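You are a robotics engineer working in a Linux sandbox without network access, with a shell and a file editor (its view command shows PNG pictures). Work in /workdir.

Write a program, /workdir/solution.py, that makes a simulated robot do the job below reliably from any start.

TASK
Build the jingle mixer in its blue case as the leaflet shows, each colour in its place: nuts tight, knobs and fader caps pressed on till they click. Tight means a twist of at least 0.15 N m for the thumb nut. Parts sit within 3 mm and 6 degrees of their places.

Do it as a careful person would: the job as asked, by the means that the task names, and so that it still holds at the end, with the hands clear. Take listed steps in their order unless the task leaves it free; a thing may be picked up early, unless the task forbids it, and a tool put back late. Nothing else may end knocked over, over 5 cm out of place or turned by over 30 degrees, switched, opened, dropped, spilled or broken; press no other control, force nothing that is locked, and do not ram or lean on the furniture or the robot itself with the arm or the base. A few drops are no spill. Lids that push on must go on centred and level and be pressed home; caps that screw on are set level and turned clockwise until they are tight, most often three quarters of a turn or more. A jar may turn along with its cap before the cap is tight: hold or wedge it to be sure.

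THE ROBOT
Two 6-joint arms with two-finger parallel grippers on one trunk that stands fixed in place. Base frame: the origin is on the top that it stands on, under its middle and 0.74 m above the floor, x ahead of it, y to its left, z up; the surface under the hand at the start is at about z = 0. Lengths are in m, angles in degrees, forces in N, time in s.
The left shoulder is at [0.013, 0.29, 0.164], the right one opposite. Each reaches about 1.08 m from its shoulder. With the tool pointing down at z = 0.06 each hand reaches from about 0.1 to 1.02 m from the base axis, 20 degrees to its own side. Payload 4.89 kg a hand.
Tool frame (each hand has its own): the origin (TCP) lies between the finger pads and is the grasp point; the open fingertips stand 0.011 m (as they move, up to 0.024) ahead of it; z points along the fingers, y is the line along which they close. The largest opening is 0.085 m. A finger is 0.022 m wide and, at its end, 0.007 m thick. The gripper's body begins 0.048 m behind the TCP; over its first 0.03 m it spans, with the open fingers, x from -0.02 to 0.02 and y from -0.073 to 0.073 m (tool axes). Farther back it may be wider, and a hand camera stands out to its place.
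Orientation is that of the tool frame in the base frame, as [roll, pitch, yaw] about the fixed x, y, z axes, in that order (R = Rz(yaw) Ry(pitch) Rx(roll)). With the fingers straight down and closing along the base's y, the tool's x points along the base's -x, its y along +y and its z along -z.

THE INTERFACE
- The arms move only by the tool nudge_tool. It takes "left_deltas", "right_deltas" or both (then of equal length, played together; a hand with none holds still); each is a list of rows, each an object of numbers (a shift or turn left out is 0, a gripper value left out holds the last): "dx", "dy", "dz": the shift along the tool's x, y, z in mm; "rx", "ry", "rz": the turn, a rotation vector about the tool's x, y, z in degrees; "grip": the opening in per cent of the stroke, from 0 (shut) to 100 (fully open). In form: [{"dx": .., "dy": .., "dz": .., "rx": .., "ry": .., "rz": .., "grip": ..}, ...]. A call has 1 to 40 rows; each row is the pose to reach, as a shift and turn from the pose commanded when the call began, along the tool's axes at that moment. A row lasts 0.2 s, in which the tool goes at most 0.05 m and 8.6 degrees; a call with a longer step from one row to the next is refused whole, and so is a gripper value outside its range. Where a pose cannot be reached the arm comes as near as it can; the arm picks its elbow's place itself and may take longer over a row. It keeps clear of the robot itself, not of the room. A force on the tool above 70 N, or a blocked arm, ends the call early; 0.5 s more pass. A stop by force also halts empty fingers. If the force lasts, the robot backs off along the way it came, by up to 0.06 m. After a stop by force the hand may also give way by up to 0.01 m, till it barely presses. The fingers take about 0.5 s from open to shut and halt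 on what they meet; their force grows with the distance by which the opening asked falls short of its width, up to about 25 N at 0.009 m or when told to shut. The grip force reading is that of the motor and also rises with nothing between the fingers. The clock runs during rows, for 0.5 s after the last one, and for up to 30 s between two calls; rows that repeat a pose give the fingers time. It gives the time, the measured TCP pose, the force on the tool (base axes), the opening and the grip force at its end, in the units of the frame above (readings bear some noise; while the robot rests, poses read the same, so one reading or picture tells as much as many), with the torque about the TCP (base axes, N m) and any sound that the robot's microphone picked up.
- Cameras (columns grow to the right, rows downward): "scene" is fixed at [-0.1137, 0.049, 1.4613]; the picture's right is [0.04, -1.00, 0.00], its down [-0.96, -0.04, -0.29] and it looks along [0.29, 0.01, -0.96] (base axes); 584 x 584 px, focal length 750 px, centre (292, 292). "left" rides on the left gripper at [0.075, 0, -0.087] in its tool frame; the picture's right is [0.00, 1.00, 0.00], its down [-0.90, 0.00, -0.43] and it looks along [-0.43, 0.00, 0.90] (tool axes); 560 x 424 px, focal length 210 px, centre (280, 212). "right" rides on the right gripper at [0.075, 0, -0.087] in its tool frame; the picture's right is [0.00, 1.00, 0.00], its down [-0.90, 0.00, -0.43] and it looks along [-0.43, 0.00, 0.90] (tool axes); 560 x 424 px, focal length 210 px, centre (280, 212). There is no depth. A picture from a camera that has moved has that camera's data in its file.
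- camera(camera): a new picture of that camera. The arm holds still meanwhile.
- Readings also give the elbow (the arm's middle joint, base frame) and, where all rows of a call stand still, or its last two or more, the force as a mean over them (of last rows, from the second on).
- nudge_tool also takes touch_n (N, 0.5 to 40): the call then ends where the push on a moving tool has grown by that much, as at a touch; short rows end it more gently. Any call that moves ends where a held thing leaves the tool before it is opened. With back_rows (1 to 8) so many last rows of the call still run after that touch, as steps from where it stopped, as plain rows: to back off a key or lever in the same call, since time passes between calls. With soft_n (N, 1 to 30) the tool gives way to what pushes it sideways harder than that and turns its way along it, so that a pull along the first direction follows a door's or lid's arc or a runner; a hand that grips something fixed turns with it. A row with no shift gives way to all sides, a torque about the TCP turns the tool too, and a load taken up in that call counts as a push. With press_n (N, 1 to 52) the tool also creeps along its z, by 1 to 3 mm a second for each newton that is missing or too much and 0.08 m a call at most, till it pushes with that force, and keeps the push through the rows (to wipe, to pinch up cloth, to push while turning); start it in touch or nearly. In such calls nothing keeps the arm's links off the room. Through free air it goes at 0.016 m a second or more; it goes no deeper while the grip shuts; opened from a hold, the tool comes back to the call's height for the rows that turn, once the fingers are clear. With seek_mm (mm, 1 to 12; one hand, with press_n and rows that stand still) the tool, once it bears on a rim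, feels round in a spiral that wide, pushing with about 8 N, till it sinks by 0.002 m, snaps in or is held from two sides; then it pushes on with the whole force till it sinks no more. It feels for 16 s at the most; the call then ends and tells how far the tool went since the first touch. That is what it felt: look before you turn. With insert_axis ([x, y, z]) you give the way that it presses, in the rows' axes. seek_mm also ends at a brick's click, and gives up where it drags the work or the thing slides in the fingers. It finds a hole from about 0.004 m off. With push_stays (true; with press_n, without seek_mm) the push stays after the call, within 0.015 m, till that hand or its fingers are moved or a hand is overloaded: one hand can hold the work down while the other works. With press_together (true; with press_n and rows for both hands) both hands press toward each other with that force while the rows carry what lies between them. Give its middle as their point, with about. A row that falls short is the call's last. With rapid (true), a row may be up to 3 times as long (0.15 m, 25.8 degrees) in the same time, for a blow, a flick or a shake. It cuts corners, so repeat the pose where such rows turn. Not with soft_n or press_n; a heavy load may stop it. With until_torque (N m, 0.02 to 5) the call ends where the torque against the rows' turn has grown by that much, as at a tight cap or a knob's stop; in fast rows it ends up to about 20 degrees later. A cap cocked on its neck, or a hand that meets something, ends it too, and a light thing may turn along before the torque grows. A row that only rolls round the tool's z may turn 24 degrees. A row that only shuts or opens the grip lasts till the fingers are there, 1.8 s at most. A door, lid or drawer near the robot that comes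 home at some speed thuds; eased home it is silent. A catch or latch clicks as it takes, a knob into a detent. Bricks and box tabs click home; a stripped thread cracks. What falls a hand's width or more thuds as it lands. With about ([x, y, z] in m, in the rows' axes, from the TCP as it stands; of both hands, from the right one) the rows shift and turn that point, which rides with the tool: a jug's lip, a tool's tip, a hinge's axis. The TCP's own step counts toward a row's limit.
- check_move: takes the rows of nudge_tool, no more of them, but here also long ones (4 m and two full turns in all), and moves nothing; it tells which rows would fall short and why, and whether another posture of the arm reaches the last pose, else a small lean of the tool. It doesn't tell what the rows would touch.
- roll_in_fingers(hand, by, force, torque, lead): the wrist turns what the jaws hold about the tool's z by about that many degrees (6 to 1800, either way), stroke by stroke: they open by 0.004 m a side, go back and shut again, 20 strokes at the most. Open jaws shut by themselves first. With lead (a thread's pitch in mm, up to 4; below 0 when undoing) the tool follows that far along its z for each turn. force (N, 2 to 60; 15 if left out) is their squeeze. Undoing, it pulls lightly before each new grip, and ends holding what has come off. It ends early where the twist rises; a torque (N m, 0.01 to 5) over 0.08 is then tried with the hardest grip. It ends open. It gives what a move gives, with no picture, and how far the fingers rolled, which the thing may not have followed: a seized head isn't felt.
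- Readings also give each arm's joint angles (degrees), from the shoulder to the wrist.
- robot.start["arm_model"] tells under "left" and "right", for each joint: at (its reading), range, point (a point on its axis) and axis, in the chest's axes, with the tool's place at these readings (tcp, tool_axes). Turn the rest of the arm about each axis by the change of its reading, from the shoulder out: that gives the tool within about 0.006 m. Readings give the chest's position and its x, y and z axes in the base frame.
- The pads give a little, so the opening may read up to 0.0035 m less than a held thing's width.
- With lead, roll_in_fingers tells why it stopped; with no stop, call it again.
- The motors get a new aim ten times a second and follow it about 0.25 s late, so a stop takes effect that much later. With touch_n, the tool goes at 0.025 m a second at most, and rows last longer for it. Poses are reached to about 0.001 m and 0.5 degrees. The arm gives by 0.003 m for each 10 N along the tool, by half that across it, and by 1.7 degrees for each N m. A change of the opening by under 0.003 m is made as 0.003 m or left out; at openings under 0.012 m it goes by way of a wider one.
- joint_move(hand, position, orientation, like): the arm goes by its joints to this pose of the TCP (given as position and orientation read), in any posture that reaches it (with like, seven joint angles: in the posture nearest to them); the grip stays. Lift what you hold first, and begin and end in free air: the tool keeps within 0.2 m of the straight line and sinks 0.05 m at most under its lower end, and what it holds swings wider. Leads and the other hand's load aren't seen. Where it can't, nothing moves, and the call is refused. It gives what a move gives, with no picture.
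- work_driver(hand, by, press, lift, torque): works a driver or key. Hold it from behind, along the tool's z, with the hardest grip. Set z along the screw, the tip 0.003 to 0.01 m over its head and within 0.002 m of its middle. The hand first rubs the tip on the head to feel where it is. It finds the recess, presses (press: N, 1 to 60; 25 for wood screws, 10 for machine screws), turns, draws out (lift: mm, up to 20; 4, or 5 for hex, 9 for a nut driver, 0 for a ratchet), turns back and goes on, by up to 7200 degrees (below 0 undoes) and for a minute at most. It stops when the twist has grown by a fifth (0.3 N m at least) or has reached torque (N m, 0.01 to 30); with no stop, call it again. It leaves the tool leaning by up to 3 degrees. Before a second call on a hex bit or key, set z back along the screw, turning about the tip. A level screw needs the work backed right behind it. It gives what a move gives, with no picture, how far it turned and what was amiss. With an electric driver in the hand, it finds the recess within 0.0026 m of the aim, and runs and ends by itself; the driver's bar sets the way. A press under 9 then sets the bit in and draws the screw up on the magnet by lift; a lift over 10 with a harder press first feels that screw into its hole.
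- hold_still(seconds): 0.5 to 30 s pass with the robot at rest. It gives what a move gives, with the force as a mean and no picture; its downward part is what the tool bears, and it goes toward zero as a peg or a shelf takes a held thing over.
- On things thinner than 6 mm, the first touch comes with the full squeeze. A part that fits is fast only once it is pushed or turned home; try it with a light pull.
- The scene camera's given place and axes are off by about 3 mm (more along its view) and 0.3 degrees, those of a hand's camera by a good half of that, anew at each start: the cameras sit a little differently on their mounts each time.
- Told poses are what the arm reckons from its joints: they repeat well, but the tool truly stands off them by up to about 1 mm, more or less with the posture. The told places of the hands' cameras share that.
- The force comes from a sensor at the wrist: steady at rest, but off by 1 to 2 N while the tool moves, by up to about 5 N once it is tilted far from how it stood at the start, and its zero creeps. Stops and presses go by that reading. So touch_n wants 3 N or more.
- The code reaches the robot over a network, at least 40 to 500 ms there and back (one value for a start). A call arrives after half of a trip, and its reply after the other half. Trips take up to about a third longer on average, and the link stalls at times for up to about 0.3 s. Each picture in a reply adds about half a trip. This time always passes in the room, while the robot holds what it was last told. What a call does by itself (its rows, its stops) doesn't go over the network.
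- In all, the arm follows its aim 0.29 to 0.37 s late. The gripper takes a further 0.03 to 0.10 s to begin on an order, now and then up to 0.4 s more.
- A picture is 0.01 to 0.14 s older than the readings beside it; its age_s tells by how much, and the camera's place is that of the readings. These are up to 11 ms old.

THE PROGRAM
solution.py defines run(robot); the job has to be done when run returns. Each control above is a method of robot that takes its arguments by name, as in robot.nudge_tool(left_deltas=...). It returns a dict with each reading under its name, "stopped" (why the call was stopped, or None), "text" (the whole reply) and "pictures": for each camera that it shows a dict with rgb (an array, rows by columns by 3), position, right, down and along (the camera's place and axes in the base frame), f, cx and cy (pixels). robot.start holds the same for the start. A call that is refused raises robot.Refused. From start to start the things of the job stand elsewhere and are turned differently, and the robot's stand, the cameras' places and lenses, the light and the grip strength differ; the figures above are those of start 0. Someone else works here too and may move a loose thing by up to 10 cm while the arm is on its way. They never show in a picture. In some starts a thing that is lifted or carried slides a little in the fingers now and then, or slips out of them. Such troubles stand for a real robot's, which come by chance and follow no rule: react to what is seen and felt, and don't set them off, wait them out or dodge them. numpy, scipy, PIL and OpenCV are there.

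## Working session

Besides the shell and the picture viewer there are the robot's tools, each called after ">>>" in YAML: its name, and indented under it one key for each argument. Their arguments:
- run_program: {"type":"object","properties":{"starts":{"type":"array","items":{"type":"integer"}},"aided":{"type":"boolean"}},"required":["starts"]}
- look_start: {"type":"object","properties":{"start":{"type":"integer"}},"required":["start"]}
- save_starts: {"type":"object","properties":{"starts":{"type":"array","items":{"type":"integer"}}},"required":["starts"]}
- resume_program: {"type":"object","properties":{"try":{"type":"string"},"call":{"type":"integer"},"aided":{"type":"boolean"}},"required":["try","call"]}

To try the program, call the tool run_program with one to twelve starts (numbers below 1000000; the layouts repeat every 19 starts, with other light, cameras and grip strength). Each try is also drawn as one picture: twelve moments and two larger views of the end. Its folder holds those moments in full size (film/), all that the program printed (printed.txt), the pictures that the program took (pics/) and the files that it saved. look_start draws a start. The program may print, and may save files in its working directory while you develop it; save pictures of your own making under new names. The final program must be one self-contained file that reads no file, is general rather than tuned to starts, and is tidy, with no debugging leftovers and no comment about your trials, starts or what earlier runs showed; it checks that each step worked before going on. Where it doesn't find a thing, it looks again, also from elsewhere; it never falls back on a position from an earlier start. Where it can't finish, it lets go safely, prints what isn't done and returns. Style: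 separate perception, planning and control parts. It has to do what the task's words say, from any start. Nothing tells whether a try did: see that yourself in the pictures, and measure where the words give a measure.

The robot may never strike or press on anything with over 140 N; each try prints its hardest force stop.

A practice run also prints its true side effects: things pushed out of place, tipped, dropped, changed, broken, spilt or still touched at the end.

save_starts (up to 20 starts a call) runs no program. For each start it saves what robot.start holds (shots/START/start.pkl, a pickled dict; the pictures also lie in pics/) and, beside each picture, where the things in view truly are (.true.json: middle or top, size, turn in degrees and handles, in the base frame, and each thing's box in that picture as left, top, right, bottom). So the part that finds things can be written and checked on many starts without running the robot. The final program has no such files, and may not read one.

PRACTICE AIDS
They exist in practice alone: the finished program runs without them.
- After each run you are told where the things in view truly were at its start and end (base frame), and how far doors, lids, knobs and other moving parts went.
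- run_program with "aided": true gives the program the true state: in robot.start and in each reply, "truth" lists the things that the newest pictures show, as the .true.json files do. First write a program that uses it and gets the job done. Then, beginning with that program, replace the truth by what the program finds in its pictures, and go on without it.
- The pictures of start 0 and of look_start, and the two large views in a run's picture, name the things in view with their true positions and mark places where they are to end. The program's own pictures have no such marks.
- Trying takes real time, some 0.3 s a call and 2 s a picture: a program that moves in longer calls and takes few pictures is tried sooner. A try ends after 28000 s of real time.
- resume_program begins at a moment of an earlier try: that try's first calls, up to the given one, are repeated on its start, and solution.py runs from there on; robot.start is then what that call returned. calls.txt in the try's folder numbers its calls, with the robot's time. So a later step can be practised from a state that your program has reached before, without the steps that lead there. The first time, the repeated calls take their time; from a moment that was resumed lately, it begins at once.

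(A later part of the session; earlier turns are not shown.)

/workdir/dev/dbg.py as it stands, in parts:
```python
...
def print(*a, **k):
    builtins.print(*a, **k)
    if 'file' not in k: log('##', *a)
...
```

>>> run_program:
  starts: [137,138,139,140,141,142,143,144,145,146,147,148]

```text
start 137: the program ran to its end; ended at 933 s after 517 calls; force stops 0; side effects: none; picture: runs/041_start137/film.png
truly, at the start (base frame, m): circuit board middle [0.265, 0.375, 0.032], turned -90.0 degrees; front panel middle [0.497, 0.391, 0.029], turned 62.0 degrees; green jingle pad middle [0.385, -0.272, 0.015], turned -90.0 degrees; orange jingle pad middle [0.378, -0.13, 0.015], turned 76.0 degrees; purple jingle pad middle [0.385, -0.336, 0.015], turned -90.0 degrees; white jingle pad middle [0.385, -0.208, 0.015], turned -90.0 degrees; thumb nut middle [0.312, -0.132, 0.011], turned -95.0 degrees; thumb nut middle [0.325, -0.208, 0.011], turned -90.0 degrees; thumb nut middle [0.465, -0.259, 0.007], turned -137.0 degrees; thumb nut middle [0.325, -0.336, 0.011], turned -90.0 degrees; red knob middle [0.268, -0.14, 0.014], turned -90.0 degrees; red knob middle [0.335, -0.283, 0.014], turned -62.0 degrees; blue knob middle [0.28, -0.273, 0.014], turned -144.0 degrees; yellow knob middle [0.268, -0.19, 0.014], turned -90.0 degrees; yellow knob middle [0.268, -0.34, 0.014], turned -90.0 degrees; red fader cap middle [0.211, -0.261, 0.012], turned -15.0 degrees
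truly, at the end (base frame, m): circuit board middle [0.269, 0.058, 0.036], turned -89.0 degrees; front panel middle [0.269, 0.058, 0.047], turned -89.0 degrees; green jingle pad middle [0.266, 0.019, 0.034], turned -179.0 degrees; orange jingle pad middle [0.267, -0.023, 0.034], turned -89.0 degrees; purple jingle pad middle [0.224, 0.018, 0.034], turned -90.0 degrees; white jingle pad middle [0.224, -0.024, 0.034], turned -179.0 degrees; thumb nut middle [0.201, 0.175, 0.044], turned -116.0 degrees; thumb nut middle [0.337, -0.058, 0.044], turned -96.0 degrees; thumb nut middle [0.203, -0.059, 0.044], turned -11.0 degrees; thumb nut middle [0.335, 0.176, 0.044], turned -70.0 degrees; red knob middle [0.319, 0.139, 0.048], turned -29.0 degrees; red knob middle [0.279, 0.139, 0.048], turned 17.0 degrees; blue knob middle [0.279, 0.101, 0.048], turned -113.0 degrees; blue knob middle [0.319, 0.101, 0.048], turned 23.0 degrees; yellow knob middle [0.319, 0.063, 0.048], turned -60.0 degrees; yellow knob middle [0.279, 0.063, 0.048], turned -61.0 degrees
The mixer is built.

start 138: the program ran to its end; ended at 932 s after 529 calls; force stops 0; side effects: none; picture: runs/041_start138/film.png
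truly, at the start (base frame, m): circuit board middle [0.265, 0.425, 0.032], turned -90.0 degrees; front panel middle [0.46, 0.425, 0.029], turned -90.0 degrees; green jingle pad middle [0.385, -0.222, 0.015], turned -90.0 degrees; orange jingle pad middle [0.394, -0.099, 0.015], turned 14.0 degrees; purple jingle pad middle [0.385, -0.286, 0.015], turned -90.0 degrees; white jingle pad middle [0.385, -0.158, 0.015], turned -90.0 degrees; thumb nut middle [0.325, -0.094, 0.011], turned -90.0 degrees; thumb nut middle [0.459, -0.233, 0.007], turned -114.0 degrees; thumb nut middle [0.342, -0.205, 0.011], turned 92.0 degrees; thumb nut middle [0.325, -0.286, 0.011], turned -90.0 degrees; red knob middle [0.268, -0.09, 0.014], turned -90.0 degrees; red knob middle [0.286, -0.214, 0.014], turned -17.0 degrees; blue knob middle [0.331, -0.142, 0.014], turned 90.0 degrees; blue knob middle [0.125, -0.127, 0.01], turned -78.0 degrees; yellow knob middle [0.268, -0.14, 0.014], turned -90.0 degrees; yellow knob middle [0.268, -0.29, 0.014], turned -90.0 degrees
truly, at the end (base frame, m): circuit board middle [0.269, 0.109, 0.036], turned -90.0 degrees; front panel middle [0.268, 0.108, 0.047], turned -90.0 degrees; green jingle pad middle [0.265, 0.069, 0.034], turned -180.0 degrees; orange jingle pad middle [0.265, 0.027, 0.034], turned -90.0 degrees; purple jingle pad middle [0.223, 0.069, 0.034], turned -90.0 degrees; white jingle pad middle [0.223, 0.027, 0.034], turned -180.0 degrees; thumb nut middle [0.202, 0.226, 0.044], turned -74.0 degrees; thumb nut middle [0.202, -0.008, 0.044], turned -117.0 degrees; thumb nut middle [0.336, -0.008, 0.044], turned 79.0 degrees; thumb nut middle [0.336, 0.226, 0.044], turned -80.0 degrees; red knob middle [0.319, 0.189, 0.048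], turned -30.0 degrees; red knob middle [0.279, 0.189, 0.048], turned 59.0 degrees; blue knob middle [0.319, 0.151, 0.048], turned 118.0 degrees; blue knob middle [0.279, 0.151, 0.048], turned -49.0 degrees; yellow knob middle [0.319, 0.113, 0.048], turned -61.0 degrees; yellow knob middle [0.279, 0.113, 0.048], turned -45.0 degrees
The mixer is built.

start 139: the program ran to its end; ended at 1174 s after 644 calls; force stops 0; side effects: none; picture: runs/041_start139/film.png
truly, at the start (base frame, m): circuit board middle [0.219, 0.383, 0.032], turned -90.0 degrees; front panel middle [0.414, 0.385, 0.029], turned -90.0 degrees; green jingle pad middle [0.35, -0.26, 0.015], turned 148.0 degrees; orange jingle pad middle [0.335, -0.144, 0.015], turned -90.0 degrees; purple jingle pad middle [0.335, -0.336, 0.015], turned -90.0 degrees; white jingle pad middle [0.335, -0.208, 0.015], turned -90.0 degrees; thumb nut middle [0.285, -0.166, 0.011], turned -91.0 degrees; thumb nut middle [0.275, -0.208, 0.011], turned -90.0 degrees; thumb nut middle [0.275, -0.272, 0.011], turned -90.0 degrees; thumb nut middle [0.275, -0.336, 0.011], turned -90.0 degrees; red knob middle [0.218, -0.14, 0.014], turned -90.0 degrees; red knob middle [0.218, -0.29, 0.014], turned -90.0 degrees; blue knob middle [0.387, -0.154, 0.01], turned -137.0 degrees; blue knob middle [-0.025, -0.167, 0.01], turned 130.0 degrees; yellow knob middle [0.411, -0.307, 0.01], turned 100.0 degrees; yellow knob middle [0.218, -0.34, 0.014], turned -90.0 degrees
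truly, at the end (base frame, m): circuit board middle [0.22, 0.057, 0.036], turned -90.0 degrees; front panel middle [0.22, 0.057, 0.047], turned -90.0 degrees; green jingle pad middle [0.216, 0.017, 0.034], turned 0.0 degrees; orange jingle pad middle [0.217, -0.025, 0.034], turned -180.0 degrees; purple jingle pad middle [0.175, 0.017, 0.034], turned -90.0 degrees; white jingle pad middle [0.174, -0.025, 0.034], turned -180.0 degrees; thumb nut middle [0.154, 0.175, 0.044], turned -41.0 degrees; thumb nut middle [0.287, -0.06, 0.044], turned -94.0 degrees; thumb nut middle [0.288, 0.174, 0.044], turned -85.0 degrees; thumb nut middle [0.153, -0.059, 0.044], turned -126.0 degrees; red knob middle [0.27, 0.137, 0.048], turned -30.0 degrees; red knob middle [0.23, 0.137, 0.048], turned -18.0 degrees; blue knob middle [0.23, 0.099, 0.048], turned -113.0 degrees; blue knob middle [0.27, 0.099, 0.048], turned 157.0 degrees; yellow knob middle [0.27, 0.061, 0.048], turned 125.0 degrees; yellow knob middle [0.23, 0.061, 0.048], turned -63.0 degrees
Setback: the right arm was stopped: stopped in row 6 (right hand): the held thing left the tool; the commanded pose is now the measured one.
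Setback: the right arm was stopped: stopped in row 16 (right hand): the held thing left the tool; the commanded pose is now the measured one.
The mixer is built.

start 140: the program ran to its end; ended at 1085 s after 515 calls; force stops 0; side effects: none; picture: runs/041_start140/film.png
truly, at the start (base frame, m): circuit board middle [0.227, 0.473, 0.032], turned -94.0 degrees; front panel middle [0.473, 0.428, 0.028], turned -8.0 degrees; green jingle pad middle [0.411, -0.204, 0.011], turned 97.0 degrees; orange jingle pad middle [0.335, -0.094, 0.015], turned -90.0 degrees; purple jingle pad middle [0.335, -0.286, 0.015], turned -90.0 degrees; white jingle pad middle [0.335, -0.158, 0.015], turned -90.0 degrees; thumb nut middle [0.354, -0.232, 0.011], turned 162.0 degrees; thumb nut middle [0.35, -0.039, 0.007], turned 40.0 degrees; thumb nut middle [0.275, -0.222, 0.011], turned -90.0 degrees; thumb nut middle [0.275, -0.286, 0.011], turned -90.0 degrees; red knob middle [0.268, -0.096, 0.014], turned -67.0 degrees; red knob middle [0.278, -0.159, 0.014], turned 75.0 degrees; blue knob middle [0.217, -0.228, 0.014], turned -179.0 degrees; blue knob middle [0.138, -0.105, 0.014], turned -161.0 degrees; yellow knob middle [0.312, -0.216, 0.014], turned 168.0 degrees; yellow knob middle [0.218, -0.29, 0.014], turned -90.0 degrees
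truly, at the end (base frame, m): circuit board middle [0.221, 0.109, 0.036], turned -90.0 degrees; front panel middle [0.221, 0.109, 0.047], turned -90.0 degrees; green jingle pad middle [0.217, 0.069, 0.034], turned 0.0 degrees; orange jingle pad middle [0.217, 0.027, 0.034], turned -180.0 degrees; purple jingle pad middle [0.175, 0.069, 0.034], turned -90.0 degrees; white jingle pad middle [0.175, 0.026, 0.034], turned -180.0 degrees; thumb nut middle [0.153, -0.008, 0.044], turned -179.0 degrees; thumb nut middle [0.153, 0.226, 0.044], turned 25.0 degrees; thumb nut middle [0.287, -0.008, 0.044], turned -100.0 degrees; thumb nut middle [0.287, 0.226, 0.044], turned -134.0 degrees; red knob middle [0.27, 0.189, 0.048], turned -16.0 degrees; red knob middle [0.23, 0.189, 0.048], turned 154.0 degrees; blue knob middle [0.27, 0.151, 0.048], turned -137.0 degrees; blue knob middle [0.23, 0.151, 0.048], turned -71.0 degrees; yellow knob middle [0.271, 0.113, 0.048], turned -158.0 degrees; yellow knob middle [0.231, 0.113, 0.048], turned -62.0 degrees
The mixer is built.

start 141: the program ran to its end; ended at 1093 s after 561 calls; force stops 0; side effects: none; picture: runs/041_start141/film.png
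truly, at the start (base frame, m): circuit board middle [0.315, 0.425, 0.032], turned -90.0 degrees; front panel middle [0.531, 0.419, 0.029], turned 86.0 degrees; green jingle pad middle [0.515, -0.236, 0.011], turned -70.0 degrees; orange jingle pad middle [0.349, -0.257, 0.015], turned -105.0 degrees; purple jingle pad middle [0.456, -0.296, 0.015], turned -89.0 degrees; white jingle pad middle [0.468, -0.185, 0.015], turned 3.0 degrees; thumb nut middle [0.386, -0.091, 0.011], turned -34.0 degrees; thumb nut middle [0.476, -0.126, 0.011], turned 109.0 degrees; thumb nut middle [0.394, -0.233, 0.011], turned -89.0 degrees; thumb nut middle [0.396, -0.297, 0.011], turned -89.0 degrees; red knob middle [0.334, -0.103, 0.014], turned -89.0 degrees; red knob middle [0.443, -0.25, 0.014], turned -4.0 degrees; blue knob middle [0.336, -0.203, 0.014], turned -89.0 degrees; blue knob middle [0.258, -0.162, 0.014], turned -84.0 degrees; yellow knob middle [0.335, -0.153, 0.014], turned -89.0 degrees; yellow knob middle [0.339, -0.303, 0.014], turned -89.0 degrees
truly, at the end (base frame, m): circuit board middle [0.319, 0.11, 0.036], turned -90.0 degrees; front panel middle [0.319, 0.108, 0.047], turned -90.0 degrees; green jingle pad middle [0.315, 0.07, 0.034], turned -180.0 degrees; orange jingle pad middle [0.315, 0.027, 0.034], turned 90.0 degrees; purple jingle pad middle [0.273, 0.07, 0.034], turned 90.0 degrees; white jingle pad middle [0.273, 0.028, 0.034], turned -90.0 degrees; thumb nut middle [0.252, 0.226, 0.044], turned -44.0 degrees; thumb nut middle [0.386, 0.226, 0.044], turned 115.0 degrees; thumb nut middle [0.386, -0.008, 0.044], turned -90.0 degrees; thumb nut middle [0.252, -0.008, 0.044], turned -81.0 degrees; red knob middle [0.369, 0.19, 0.048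], turned -27.0 degrees; red knob middle [0.329, 0.19, 0.048], turned 70.0 degrees; blue knob middle [0.369, 0.152, 0.048], turned -62.0 degrees; blue knob middle [0.329, 0.152, 0.048], turned 15.0 degrees; yellow knob middle [0.369, 0.114, 0.048], turned -63.0 degrees; yellow knob middle [0.329, 0.114, 0.048], turned -112.0 degrees
Setback: the right arm was stopped: stopped in row 11 (right hand): the held thing left the tool; the commanded pose is now the measured one.
Setback: the right arm was stopped: stopped in row 8 (right hand): the held thing left the tool; the commanded pose is now the measured one.
The mixer is built.

start 142: the program ran to its end; ended at 1117 s after 529 calls; force stops 0; side effects: none; picture: runs/041_start142/film.png
truly, at the start (base frame, m): circuit board middle [0.265, 0.375, 0.032], turned -90.0 degrees; front panel middle [0.549, 0.382, 0.027], turned 114.0 degrees; green jingle pad middle [0.385, -0.272, 0.015], turned -90.0 degrees; orange jingle pad middle [0.447, -0.29, 0.011], turned 71.0 degrees; purple jingle pad middle [0.385, -0.336, 0.015], turned -90.0 degrees; white jingle pad middle [0.379, -0.217, 0.015], turned 0.0 degrees; thumb nut middle [0.316, -0.22, 0.011], turned -146.0 degrees; thumb nut middle [0.373, -0.142, 0.011], turned -22.0 degrees; thumb nut middle [0.341, -0.29, 0.011], turned 5.0 degrees; thumb nut middle [0.325, -0.336, 0.011], turned -90.0 degrees; red knob middle [0.436, -0.238, 0.01], turned -13.0 degrees; red knob middle [0.283, -0.29, 0.014], turned 99.0 degrees; blue knob middle [0.268, -0.24, 0.014], turned -90.0 degrees; blue knob middle [0.232, -0.137, 0.014], turned 83.0 degrees; yellow knob middle [0.268, -0.19, 0.014], turned -90.0 degrees; yellow knob middle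 [0.268, -0.34, 0.014], turned -90.0 degrees
truly, at the end (base frame, m): circuit board middle [0.271, 0.058, 0.036], turned -90.0 degrees; front panel middle [0.271, 0.059, 0.047], turned -90.0 degrees; green jingle pad middle [0.267, 0.018, 0.034], turned 180.0 degrees; orange jingle pad middle [0.267, -0.025, 0.034], turned 0.0 degrees; purple jingle pad middle [0.225, 0.017, 0.034], turned -90.0 degrees; white jingle pad middle [0.225, -0.025, 0.034], turned -90.0 degrees; thumb nut middle [0.337, -0.059, 0.044], turned -158.0 degrees; thumb nut middle [0.204, 0.176, 0.044], turned -23.0 degrees; thumb nut middle [0.338, 0.175, 0.044], turned -10.0 degrees; thumb nut middle [0.203, -0.058, 0.044], turned -89.0 degrees; red knob middle [0.281, 0.138, 0.048], turned 71.0 degrees; red knob middle [0.321, 0.138, 0.048], turned 130.0 degrees; blue knob middle [0.281, 0.1, 0.048], turned -64.0 degrees; blue knob middle [0.321, 0.1, 0.048], turned 60.0 degrees; yellow knob middle [0.321, 0.062, 0.048], turned -60.0 degrees; yellow knob middle [0.281, 0.062, 0.048], turned -64.0 degrees
The mixer is built.

start 143: the program ran to its end; ended at 1076 s after 535 calls; force stops 0; side effects: none; picture: runs/041_start143/film.png
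truly, at the start (base frame, m): circuit board middle [0.265, 0.425, 0.032], turned -90.0 degrees; front panel middle [0.46, 0.425, 0.029], turned -90.0 degrees; green jingle pad middle [0.398, -0.184, 0.015], turned -50.0 degrees; orange jingle pad middle [0.401, -0.105, 0.015], turned -162.0 degrees; purple jingle pad middle [0.385, -0.286, 0.015], turned -90.0 degrees; white jingle pad middle [0.462, -0.269, 0.011], turned -146.0 degrees; thumb nut middle [0.325, -0.094, 0.011], turned -90.0 degrees; thumb nut middle [0.325, -0.158, 0.011], turned -90.0 degrees; thumb nut middle [0.335, -0.232, 0.011], turned -74.0 degrees; thumb nut middle [0.325, -0.286, 0.011], turned -90.0 degrees; red knob middle [0.285, -0.234, 0.014], turned -161.0 degrees; yellow knob middle [0.268, -0.29, 0.014], turned -90.0 degrees; red fader cap middle [0.011, -0.274, 0.008], turned 93.0 degrees; yellow fader cap middle [0.194, -0.221, 0.012], turned -150.0 degrees; mixer leaflet middle [0.555, 0.007, 0.133], turned -90.0 degrees; mixer case middle [0.27, 0.11, 0.023], turned -90.0 degrees
truly, at the end (base frame, m): circuit board middle [0.269, 0.11, 0.036], turned -89.0 degrees; front panel middle [0.27, 0.11, 0.047], turned -89.0 degrees; green jingle pad middle [0.266, 0.071, 0.034], turned -179.0 degrees; orange jingle pad middle [0.266, 0.029, 0.034], turned 90.0 degrees; purple jingle pad middle [0.224, 0.07, 0.034], turned -89.0 degrees; white jingle pad middle [0.224, 0.028, 0.034], turned 91.0 degrees; thumb nut middle [0.202, 0.226, 0.044], turned -9.0 degrees; thumb nut middle [0.338, -0.007, 0.044], turned -94.0 degrees; thumb nut middle [0.336, 0.227, 0.044], turned -70.0 degrees; thumb nut middle [0.204, -0.008, 0.044], turned 38.0 degrees; red knob middle [0.319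, 0.191, 0.048], turned -29.0 degrees; red knob middle [0.279, 0.191, 0.048], turned -77.0 degrees; blue knob middle [0.279, 0.153, 0.048], turned -62.0 degrees; blue knob middle [0.319, 0.153, 0.048], turned -158.0 degrees; yellow knob middle [0.319, 0.115, 0.048], turned -61.0 degrees; yellow knob middle [0.279, 0.115, 0.048], turned -65.0 degrees
The mixer is built.

start 144: the program ran to its end; ended at 907 s after 505 calls; force stops 0; side effects: none; picture: runs/041_start144/film.png
truly, at the start (base frame, m): circuit board middle [0.347, 0.402, 0.032], turned -92.0 degrees; front panel middle [0.594, 0.384, 0.029], turned 59.0 degrees; green jingle pad middle [0.503, -0.32, 0.011], turned -156.0 degrees; orange jingle pad middle [0.375, -0.144, 0.015], turned 137.0 degrees; purple jingle pad middle [0.435, -0.336, 0.015], turned -90.0 degrees; white jingle pad middle [0.373, -0.275, 0.015], turned 160.0 degrees; thumb nut middle [0.456, -0.088, 0.007], turned 51.0 degrees; thumb nut middle [0.431, -0.15, 0.011], turned -18.0 degrees; thumb nut middle [0.384, -0.2, 0.011], turned -118.0 degrees; thumb nut middle [0.375, -0.336, 0.011], turned -90.0 degrees; red knob middle [0.42, -0.287, 0.014], turned 154.0 degrees; red knob middle [0.318, -0.29, 0.014], turned -90.0 degrees; blue knob middle [0.322, -0.143, 0.014], turned 144.0 degrees; blue knob middle [0.175, -0.143, 0.01], turned -123.0 degrees; yellow knob middle [0.457, -0.227, 0.014], turned -106.0 degrees; yellow knob middle [0.318, -0.34, 0.014], turned -90.0 degrees
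truly, at the end (base frame, m): circuit board middle [0.317, 0.059, 0.036], turned -90.0 degrees; front panel middle [0.318, 0.059, 0.047], turned -90.0 degrees; green jingle pad middle [0.314, 0.018, 0.034], turned 90.0 degrees; orange jingle pad middle [0.314, -0.024, 0.034], turned 0.0 degrees; purple jingle pad middle [0.272, 0.018, 0.034], turned -90.0 degrees; white jingle pad middle [0.272, -0.024, 0.034], turned 90.0 degrees; thumb nut middle [0.385, 0.176, 0.044], turned -25.0 degrees; thumb nut middle [0.251, 0.176, 0.044], turned 42.0 degrees; thumb nut middle [0.385, -0.058, 0.044], turned -144.0 degrees; thumb nut middle [0.251, -0.058, 0.044], turned -88.0 degrees; red knob middle [0.327, 0.139, 0.048], turned -131.0 degrees; red knob middle [0.367, 0.139, 0.048], turned -46.0 degrees; blue knob middle [0.367, 0.101, 0.048], turned 174.0 degrees; blue knob middle [0.327, 0.101, 0.048], turned -94.0 degrees; yellow knob middle [0.327, 0.063, 0.048], turned -63.0 degrees; yellow knob middle [0.367, 0.063, 0.048], turned -45.0 degrees
The mixer is built.

start 145: the program ran to its end; ended at 1077 s after 563 calls; force stops 0; side effects: none; picture: runs/041_start145/film.png
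truly, at the start (base frame, m): circuit board middle [0.275, 0.38, 0.032], turned -88.0 degrees; front panel middle [0.47, 0.385, 0.029], turned -88.0 degrees; green jingle pad middle [0.37, -0.274, 0.015], turned -99.0 degrees; orange jingle pad middle [0.385, -0.144, 0.015], turned -90.0 degrees; purple jingle pad middle [0.385, -0.336, 0.015], turned -90.0 degrees; white jingle pad middle [0.462, -0.267, 0.011], turned 122.0 degrees; thumb nut middle [0.319, -0.156, 0.011], turned 90.0 degrees; thumb nut middle [0.316, -0.199, 0.011], turned -138.0 degrees; thumb nut middle [0.325, -0.272, 0.011], turned -90.0 degrees; thumb nut middle [0.325, -0.336, 0.011], turned -90.0 degrees; red knob middle [0.461, -0.317, 0.01], turned 153.0 degrees; red knob middle [0.372, -0.216, 0.014], turned 150.0 degrees; blue knob middle [0.268, -0.24, 0.014], turned -90.0 degrees; blue knob middle [0.229, -0.122, 0.014], turned -34.0 degrees; yellow knob middle [0.268, -0.19, 0.014], turned -90.0 degrees; yellow knob middle [0.268, -0.34, 0.014], turned -90.0 degrees
truly, at the end (base frame, m): circuit board middle [0.271, 0.06, 0.036], turned -90.0 degrees; front panel middle [0.271, 0.06, 0.047], turned -90.0 degrees; green jingle pad middle [0.267, 0.021, 0.034], turned 90.0 degrees; orange jingle pad middle [0.267, -0.021, 0.034], turned -180.0 degrees; purple jingle pad middle [0.225, 0.021, 0.034], turned 180.0 degrees; white jingle pad middle [0.225, -0.021, 0.034], turned 0.0 degrees; thumb nut middle [0.337, -0.057, 0.044], turned 55.0 degrees; thumb nut middle [0.337, 0.177, 0.044], turned -142.0 degrees; thumb nut middle [0.203, -0.057, 0.044], turned -97.0 degrees; thumb nut middle [0.203, 0.177, 0.044], turned -70.0 degrees; red knob middle [0.281, 0.14, 0.048],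 turned -131.0 degrees; red knob middle [0.321, 0.141, 0.048], turned -165.0 degrees; blue knob middle [0.281, 0.102, 0.048], turned -60.0 degrees; blue knob middle [0.321, 0.103, 0.048], turned -78.0 degrees; yellow knob middle [0.321, 0.065, 0.048], turned -61.0 degrees; yellow knob middle [0.281, 0.064, 0.048], turned -61.0 degrees
Setback: the pad has slid in the fingers.
Setback: the left arm was stopped: stopped in row 7 (left hand): the held thing left the tool; the commanded pose is now the measured one.
The mixer is built.

start 146: the program ran to its end; ended at 1019 s after 544 calls; force stops 0; side effects: none; picture: runs/041_start146/film.png
truly, at the start (base frame, m): circuit board middle [0.315, 0.425, 0.032], turned -90.0 degrees; front panel middle [0.51, 0.425, 0.029], turned -90.0 degrees; green jingle pad middle [0.435, -0.222, 0.015], turned -90.0 degrees; orange jingle pad middle [0.323, -0.19, 0.015], turned -94.0 degrees; purple jingle pad middle [0.435, -0.286, 0.015], turned -90.0 degrees; white jingle pad middle [0.435, -0.158, 0.015], turned -90.0 degrees; thumb nut middle [0.375, -0.094, 0.011], turned -90.0 degrees; thumb nut middle [0.418, -0.082, 0.011], turned -8.0 degrees; thumb nut middle [0.385, -0.191, 0.011], turned -139.0 degrees; thumb nut middle [0.375, -0.286, 0.011], turned -90.0 degrees; red knob middle [0.318, -0.09, 0.014], turned -90.0 degrees; red knob middle [0.318, -0.24, 0.014], turned -90.0 degrees; blue knob middle [0.485, -0.236, 0.01], turned -30.0 degrees; blue knob middle [0.242, -0.067, 0.014], turned -67.0 degrees; yellow knob middle [0.365, -0.141, 0.014], turned -121.0 degrees; yellow knob middle [0.318, -0.29, 0.014], turned -90.0 degrees
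truly, at the end (base frame, m): circuit board middle [0.32, 0.108, 0.036], turned -90.0 degrees; front panel middle [0.319, 0.108, 0.047], turned -90.0 degrees; green jingle pad middle [0.316, 0.069, 0.034], turned -180.0 degrees; orange jingle pad middle [0.316, 0.027, 0.034], turned -180.0 degrees; purple jingle pad middle [0.274, 0.069, 0.034], turned 90.0 degrees; white jingle pad middle [0.274, 0.026, 0.034], turned 90.0 degrees; thumb nut middle [0.387, -0.008, 0.044], turned -93.0 degrees; thumb nut middle [0.253, 0.226, 0.044], turned -31.0 degrees; thumb nut middle [0.387, 0.226, 0.044], turned -135.0 degrees; thumb nut middle [0.253, -0.008, 0.044], turned 39.0 degrees; red knob middle [0.37, 0.188, 0.048], turned -30.0 degrees; red knob middle [0.33, 0.188, 0.048], turned -16.0 degrees; blue knob middle [0.33, 0.15, 0.048], turned 1.0 degrees; blue knob middle [0.37, 0.15, 0.048], turned -30.0 degrees; yellow knob middle [0.37, 0.112, 0.048], turned -91.0 degrees; yellow knob middle [0.33, 0.112, 0.048], turned -45.0 degrees
The mixer is built.

start 147: the program ran to its end; ended at 1016 s after 519 calls; force stops 0; side effects: none; picture: runs/041_start147/film.png
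truly, at the start (base frame, m): circuit board middle [0.265, 0.325, 0.032], turned -90.0 degrees; front panel middle [0.523, 0.324, 0.029], turned -47.0 degrees; green jingle pad middle [0.461, -0.312, 0.011], turned -104.0 degrees; orange jingle pad middle [0.385, -0.194, 0.015], turned -90.0 degrees; purple jingle pad middle [0.385, -0.386, 0.015], turned -90.0 degrees; white jingle pad middle [0.394, -0.256, 0.015], turned 109.0 degrees; thumb nut middle [0.325, -0.194, 0.011], turned -90.0 degrees; thumb nut middle [0.338, -0.271, 0.011], turned 175.0 degrees; thumb nut middle [0.325, -0.322, 0.011], turned -90.0 degrees; thumb nut middle [0.325, -0.386, 0.011], turned -90.0 degrees; red knob middle [0.268, -0.19, 0.014], turned -90.0 degrees; red knob middle [0.363, -0.344, 0.014], turned 157.0 degrees; blue knob middle [0.268, -0.29, 0.014], turned -90.0 degrees; blue knob middle [0.191, -0.169, 0.014], turned 73.0 degrees; yellow knob middle [0.297, -0.252, 0.014], turned -156.0 degrees; yellow knob middle [0.268, -0.39, 0.014], turned -90.0 degrees
truly, at the end (base frame, m): circuit board middle [0.271, 0.007, 0.036], turned -90.0 degrees; front panel middle [0.27, 0.008, 0.047], turned -90.0 degrees; green jingle pad middle [0.267, -0.033, 0.034], turned 180.0 degrees; orange jingle pad middle [0.267, -0.075, 0.034], turned 180.0 degrees; purple jingle pad middle [0.225, -0.033, 0.034], turned 0.0 degrees; white jingle pad middle [0.225, -0.075, 0.034], turned 0.0 degrees; thumb nut middle [0.203, 0.125, 0.044], turned -9.0 degrees; thumb nut middle [0.337, -0.109, 0.044], turned 159.0 degrees; thumb nut middle [0.337, 0.125, 0.044], turned -99.0 degrees; thumb nut middle [0.203, -0.109, 0.044], turned -82.0 degrees; red knob middle [0.321, 0.087, 0.048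], turned -30.0 degrees; red knob middle [0.281, 0.087, 0.048], turned -118.0 degrees; blue knob middle [0.321, 0.049, 0.048], turned -50.0 degrees; blue knob middle [0.281, 0.049, 0.048], turned 112.0 degrees; yellow knob middle [0.281, 0.011, 0.048], turned -118.0 degrees; yellow knob middle [0.321, 0.011, 0.048], turned -63.0 degrees
The mixer is built.

start 148: the program ran to its end; ended at 1116 s after 546 calls; force stops 0; side effects: none; picture: runs/041_start148/film.png
truly, at the start (base frame, m): circuit board middle [0.258, 0.451, 0.032], turned -93.0 degrees; front panel middle [0.509, 0.428, 0.029], turned -177.0 degrees; green jingle pad middle [0.414, -0.272, 0.011], turned -9.0 degrees; orange jingle pad middle [0.22, -0.216, 0.015], turned 24.0 degrees; purple jingle pad middle [0.335, -0.286, 0.015], turned -90.0 degrees; white jingle pad middle [0.345, -0.127, 0.015], turned 86.0 degrees; thumb nut middle [0.275, -0.094, 0.011], turned -90.0 degrees; thumb nut middle [0.375, -0.041, 0.007], turned -123.0 degrees; thumb nut middle [0.275, -0.222, 0.011], turned -90.0 degrees; thumb nut middle [0.275, -0.286, 0.011], turned -90.0 degrees; red knob middle [0.23, -0.069, 0.014], turned 156.0 degrees; red knob middle [0.405, -0.224, 0.01], turned -75.0 degrees; blue knob middle [0.327, -0.205, 0.014], turned -180.0 degrees; blue knob middle [-0.032, -0.094, 0.01], turned 0.0 degrees; yellow knob middle [0.218, -0.14, 0.014], turned -90.0 degrees; yellow knob middle [0.218, -0.29, 0.014], turned -90.0 degrees
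truly, at the end (base frame, m): circuit board middle [0.219, 0.111, 0.036], turned -90.0 degrees; front panel middle [0.219, 0.111, 0.047], turned -90.0 degrees; green jingle pad middle [0.215, 0.071, 0.034], turned 180.0 degrees; orange jingle pad middle [0.215, 0.03, 0.034], turned -90.0 degrees; purple jingle pad middle [0.173, 0.072, 0.034], turned 90.0 degrees; white jingle pad middle [0.173, 0.03, 0.034], turned -90.0 degrees; thumb nut middle [0.152, 0.228, 0.044], turned -12.0 degrees; thumb nut middle [0.286, -0.007, 0.044], turned 139.0 degrees; thumb nut middle [0.286, 0.227, 0.044], turned -86.0 degrees; thumb nut middle [0.152, -0.006, 0.044], turned -83.0 degrees; red knob middle [0.269, 0.191, 0.048], turned -158.0 degrees; red knob middle [0.229, 0.191, 0.048], turned -15.0 degrees; blue knob middle [0.229, 0.153, 0.048], turned -150.0 degrees; blue knob middle [0.269, 0.153, 0.048], turned 59.0 degrees; yellow knob middle [0.269, 0.115, 0.048], turned -64.0 degrees; yellow knob middle [0.229, 0.115, 0.048], turned -61.0 degrees
The mixer is built.
```

```bash
cd /workdir; ls runs/041_start137/film | tr '\n' ' '; cat tmp/chk.py; cat > tmp/ends.py <<'EOF'
import cv2,glob,sys,numpy as np
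I=[]
for d in sorted(glob.glob(f'/workdir/runs/{sys.argv[1]}_*')):
    F=sorted(glob.glob(d+'/film/*.png')); im=cv2.imread(d+'/film.png')[600:1000,120:520].copy()
    cv2.putText(im,d.split('start')[-1],(3,390),0,0.7,(255,0,255),2); I.append(im)
while len(I)%4: I.append(I[0]*0)
cv2.imwrite('/workdir/tmp/a.png',np.vstack([np.hstack(I[i:i+4]) for i in range(0,len(I),4)]))
EOF
python -c "
import cv2,glob
for f in sorted(glob.glob('/workdir/runs/041_start137/film/*'))[-3:]: print(f,cv2.imread(f).shape)"
```

```text
00_0s.png 01_37s.png 02_65s.png 03_107s.png 04_156s.png 05_223s.png 06_281s.png 07_394s.png 08_551s.png 09_719s.png 10_800s.png 11_933s.png import sys,glob,re
nums=lambda s:[float(x) for x in re.findall(r'-?\d+\.?\d*',s)]
for d in sorted(glob.glob(f'/workdir/runs/{sys.argv[1]}*')):
    L=open(d+'/log.txt').read().split('\n')
    heard=[re.search(r"heard[^']*",l).group(0) for l in L if 'heard' in l]
    nuts=[]
    for i,l in enumerate(L):
        if "'until_torque': 0.18" in l and 'stop' in l:
            nuts.append((nums(l[l.find(' T ['):])[2],nums(L[i+1][L[i+1].find(' T ['):])[2]))
    force=max(nums(l[l.find('] w '):])[1] for l in L if ' r nudge' in l)
    other=set(h[6:60] for h in heard if 'snap' not in h and 'click' not in h)
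    print(d.split('/')[-1],'clicks',sum('snap' in h or 'click' in h for h in heard),'seeks',sum('seek_mm' in l for l in L),'p25',sum("'press_n': 25" in l for l in L),'p32',sum("'press_n': 32" in l for l in L),'grip',force,'nuts',' '.join(f'{a:.2f}/{b:.2f}' for a,b in nuts),'NO',sum('note_place (False' in l for l in L),other or '')
/workdir/runs/041_start137/film/09_719s.png (400, 640, 3)
/workdir/runs/041_start137/film/10_800s.png (400, 640, 3)
/workdir/runs/041_start137/film/11_933s.png (400, 640, 3)
```

```bash
cd /workdir; python tmp/ends.py 041; python tmp/chk.py 041
```

```text
041_start137 clicks 9 seeks 1 p25 6 p32 0 grip 25.5 nuts -0.16/0.12 -0.13/0.12 -0.18/0.06 -0.18/0.01 NO 0 
041_start138 clicks 9 seeks 3 p25 6 p32 0 grip 40.5 nuts -0.18/0.19 -0.24/0.16 -0.17/0.24 -0.17/0.24 NO 0 
041_start139 clicks 9 seeks 8 p25 5 p32 0 grip 24.6 nuts -0.15/0.04 -0.14/0.08 -0.15/0.15 -0.16/0.06 NO 0 
041_start140 clicks 9 seeks 2 p25 7 p32 0 grip 33.7 nuts -0.21/0.15 -0.21/0.17 -0.21/0.12 -0.03/0.09 NO 0 
041_start141 clicks 9 seeks 2 p25 6 p32 0 grip 25.6 nuts -0.17/0.09 -0.20/0.04 -0.13/0.06 -0.17/0.08 NO 0 
041_start142 clicks 9 seeks 1 p25 6 p32 0 grip 37.5 nuts -0.18/0.19 -0.18/0.25 -0.21/0.14 -0.18/0.37 NO 0 
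041_start143 clicks 9 seeks 4 p25 7 p32 0 grip 26.6 nuts -0.19/0.02 -0.17/0.03 -0.16/0.04 -0.21/0.00 NO 0 
041_start144 clicks 9 seeks 3 p25 6 p32 0 grip 39.5 nuts -0.20/0.18 -0.20/0.11 -0.12/0.22 -0.16/0.24 NO 0 
041_start145 clicks 9 seeks 4 p25 6 p32 0 grip 44.6 nuts -0.19/0.07 -0.13/-0.02 -0.20/0.20 -0.12/0.16 NO 0 
041_start146 clicks 9 seeks 5 p25 6 p32 0 grip 21.5 nuts -0.14/0.14 -0.13/0.10 -0.16/0.13 -0.11/0.09 NO 0 
041_start147 clicks 9 seeks 1 p25 6 p32 0 grip 24.6 nuts -0.20/-0.01 -0.07/0.15 -0.20/-0.03 -0.14/0.00 NO 0 
041_start148 clicks 9 seeks 6 p25 6 p32 0 grip 41.6 nuts -0.10/0.17 -0.18/0.16 -0.23/0.03 -0.11/0.24 NO 0 
```

View /workdir/tmp/a.png

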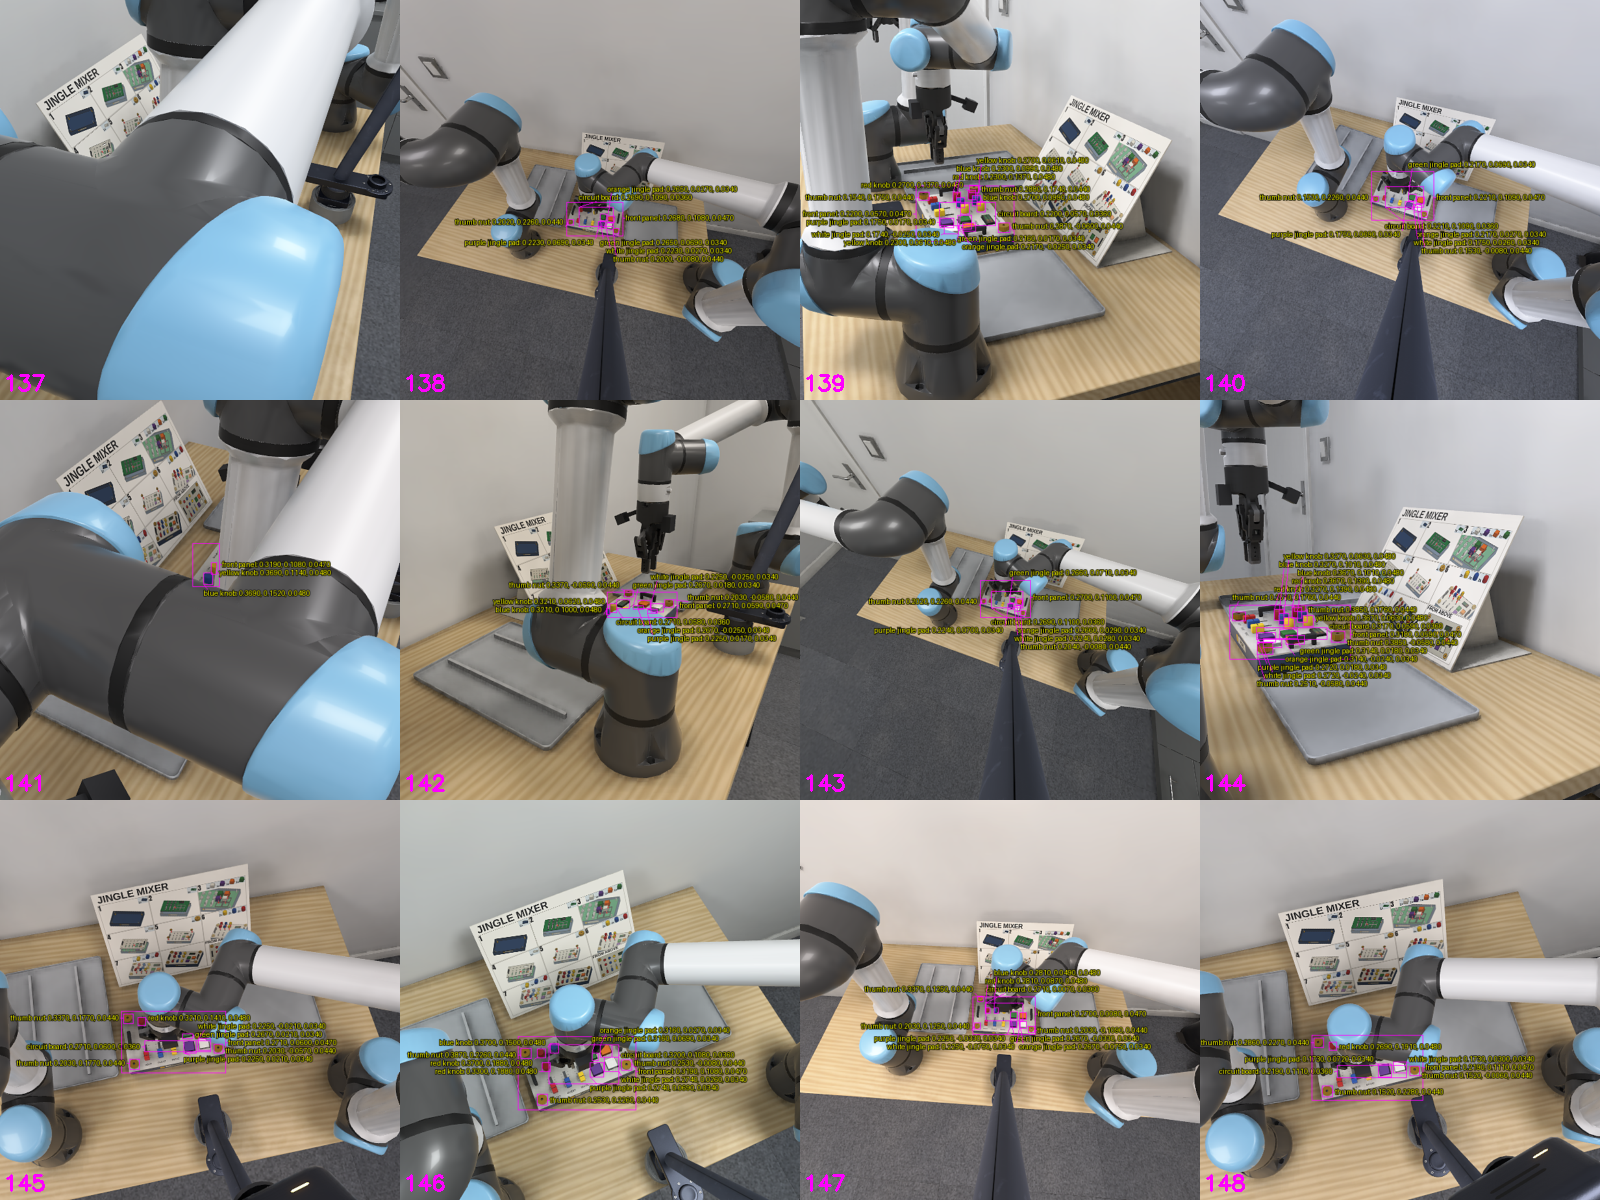

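```bash
cd /workdir; cat > tmp/ends.py <<'EOF'
import cv2,glob,sys,numpy as np
I=[]
for d in sorted(glob.glob(f'/workdir/runs/{sys.argv[1]}_*')):
    f=sorted(glob.glob(d+'/pics/*right.png'))[-1]; im=cv2.imread(f)[:300,80:480][::-1,::-1].copy()
    cv2.putText(im,d.split('start')[-1],(3,20),0,0.7,(255,0,255),2); I.append(im)
while len(I)%4: I.append(I[0]*0)
cv2.imwrite('/workdir/tmp/a.png',np.vstack([np.hstack(I[i:i+4]) for i in range(0,len(I),4)]))
EOF
python tmp/ends.py 041; grep -B3 -A2 "until_torque': 0.18" runs/041_start140/log.txt | tail -20 | sed 's/.head pan, tilt: \[[^]]*\].,\?//; s/lean \[[^]]*\] //; s/  */ /g' | cut -c1-230
```

```text
249 t532/706 r nudge [288.7 -6.7 65.9] yaw -160.4 F [0.0, 0.3, 0.9] T [0.05, -0.01, -0.03] w 24.8 15.9 
250 t534/712 r nudge {'until_torque': 0.11} [288.7 -6.8 65.5] yaw 18.6 F [-0.9, 0.8, 0.1] T [0.02, -0.14, -0.18] w 24.5 15.9 ['stop 10 (right hand): the torque grew by the amount asked; the commanded pose is now the measured one']
251 t537/714 r nudge [288.5 -6.9 65.6] yaw 19.7 F [-0.2, 0.5, 0.8] T [-0.16, -0.05, -0.01] w 24.5 31.9 
252 t538/717 r nudge {'until_torque': 0.18} [288.6 -6.9 65.6] yaw 15.9 F [0.2, 0.6, 0.3] T [-0.04, -0.02, -0.21] w 24.0 32.0 ['stop 3 (right hand): the torque grew by the amount asked; the commanded pose is now the measured one']
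253 t540/720 r nudge [288.6 -7.2 65.5] yaw -13.1 F [0.3, -0.1, 0.2] T [0.04, -0.01, 0.17] w 24.8 32.6 
254 t542/721 r nudge [288.6 -7.2 65.5] yaw -13.2 F [0.2, 0.2, 0.2] T [-0.01, 0.01, 0.0] w 32.8 0.1 
--
284 t633/853 r nudge [287.2 226.5 65.6] yaw -145.6 F [0.1, 0.2, 0.1] T [-0.03, -0.06, 0.0] w 24.8 16.1 
285 t636/860 r nudge {'until_torque': 0.11} [286.8 226.6 65.2] yaw 5.3 F [0.2, -0.3, 0.0] T [0.05, 0.02, 0.0] w 24.5 16.5 ['stop 11 (right hand): the torque grew by the amount asked; the commanded pose is now the measured one']
286 t639/864 r nudge [286.5 226.5 65.9] yaw 20.1 F [0.2, -0.6, 1.0] T [0.14, 0.15, -0.03] w 24.8 32.8 
287 t641/867 r nudge {'until_torque': 0.18} [286.4 226.6 65.9] yaw 8.4 F [0.3, 0.6, -0.1] T [-0.07, 0.02, -0.21] w 24.0 31.3 ['stop 3 (right hand): the torque grew by the amount asked; the commanded pose is now the measured one']
288 t643/870 r nudge [286.1 227. 65.8] yaw -20.6 F [0.5, 0.7, 0.2] T [0.04, 0.04, 0.12] w 24.8 31.8 
289 t645/872 r nudge [286.4 226.1 65.8] yaw -21.2 F [0.3, 0.5, 0.1] T [-0.06, 0.02, 0.0] w 32.8 0.1 
--
324 t746/1015 r nudge [154.7 -6.5 70.4] yaw -146.2 F [-0.2, 0.2, 0.6] T [-0.06, -0.08, 0.01] w 24.8 15.2 
325 t750/1024 r nudge {'until_torque': 0.11} [154.1 -7.2 70. ] yaw -31.3 F [-0.3, 0.4, 0.3] T [-0.08, -0.04, -0.15] w 24.5 15.3 ['stop 13 (right hand): the torque grew by the amount asked; the commanded pose is now the measured on
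326 t754/1028 r nudge [154.3 -7. 71.2] yaw 19.5 F [0.0, -0.6, 1.3] T [0.03, -0.05, -0.01] w 24.8 32.7 
327 t755/1030 r nudge {'until_torque': 0.18} [154.3 -7. 71.2] yaw 18.7 F [-0.2, -0.3, 0.5] T [0.03, -0.04, -0.03] w 24.5 31.8 ['stop 2 (right hand): the torque grew by the amount asked; the commanded pose is now the measured one']
328 t757/1034 r nudge [154.3 -7.2 71.1] yaw -11.0 F [-0.1, 0.5, 0.3] T [-0.11, -0.09, 0.09] w 24.5 31.7 
329 t759/1037 r nudge [154.3 -7.2 71.1] yaw -11.1 F [-0.2, 0.4, 0.4] T [-0.03, -0.08, 0.01] w 32.5 0.1 
```

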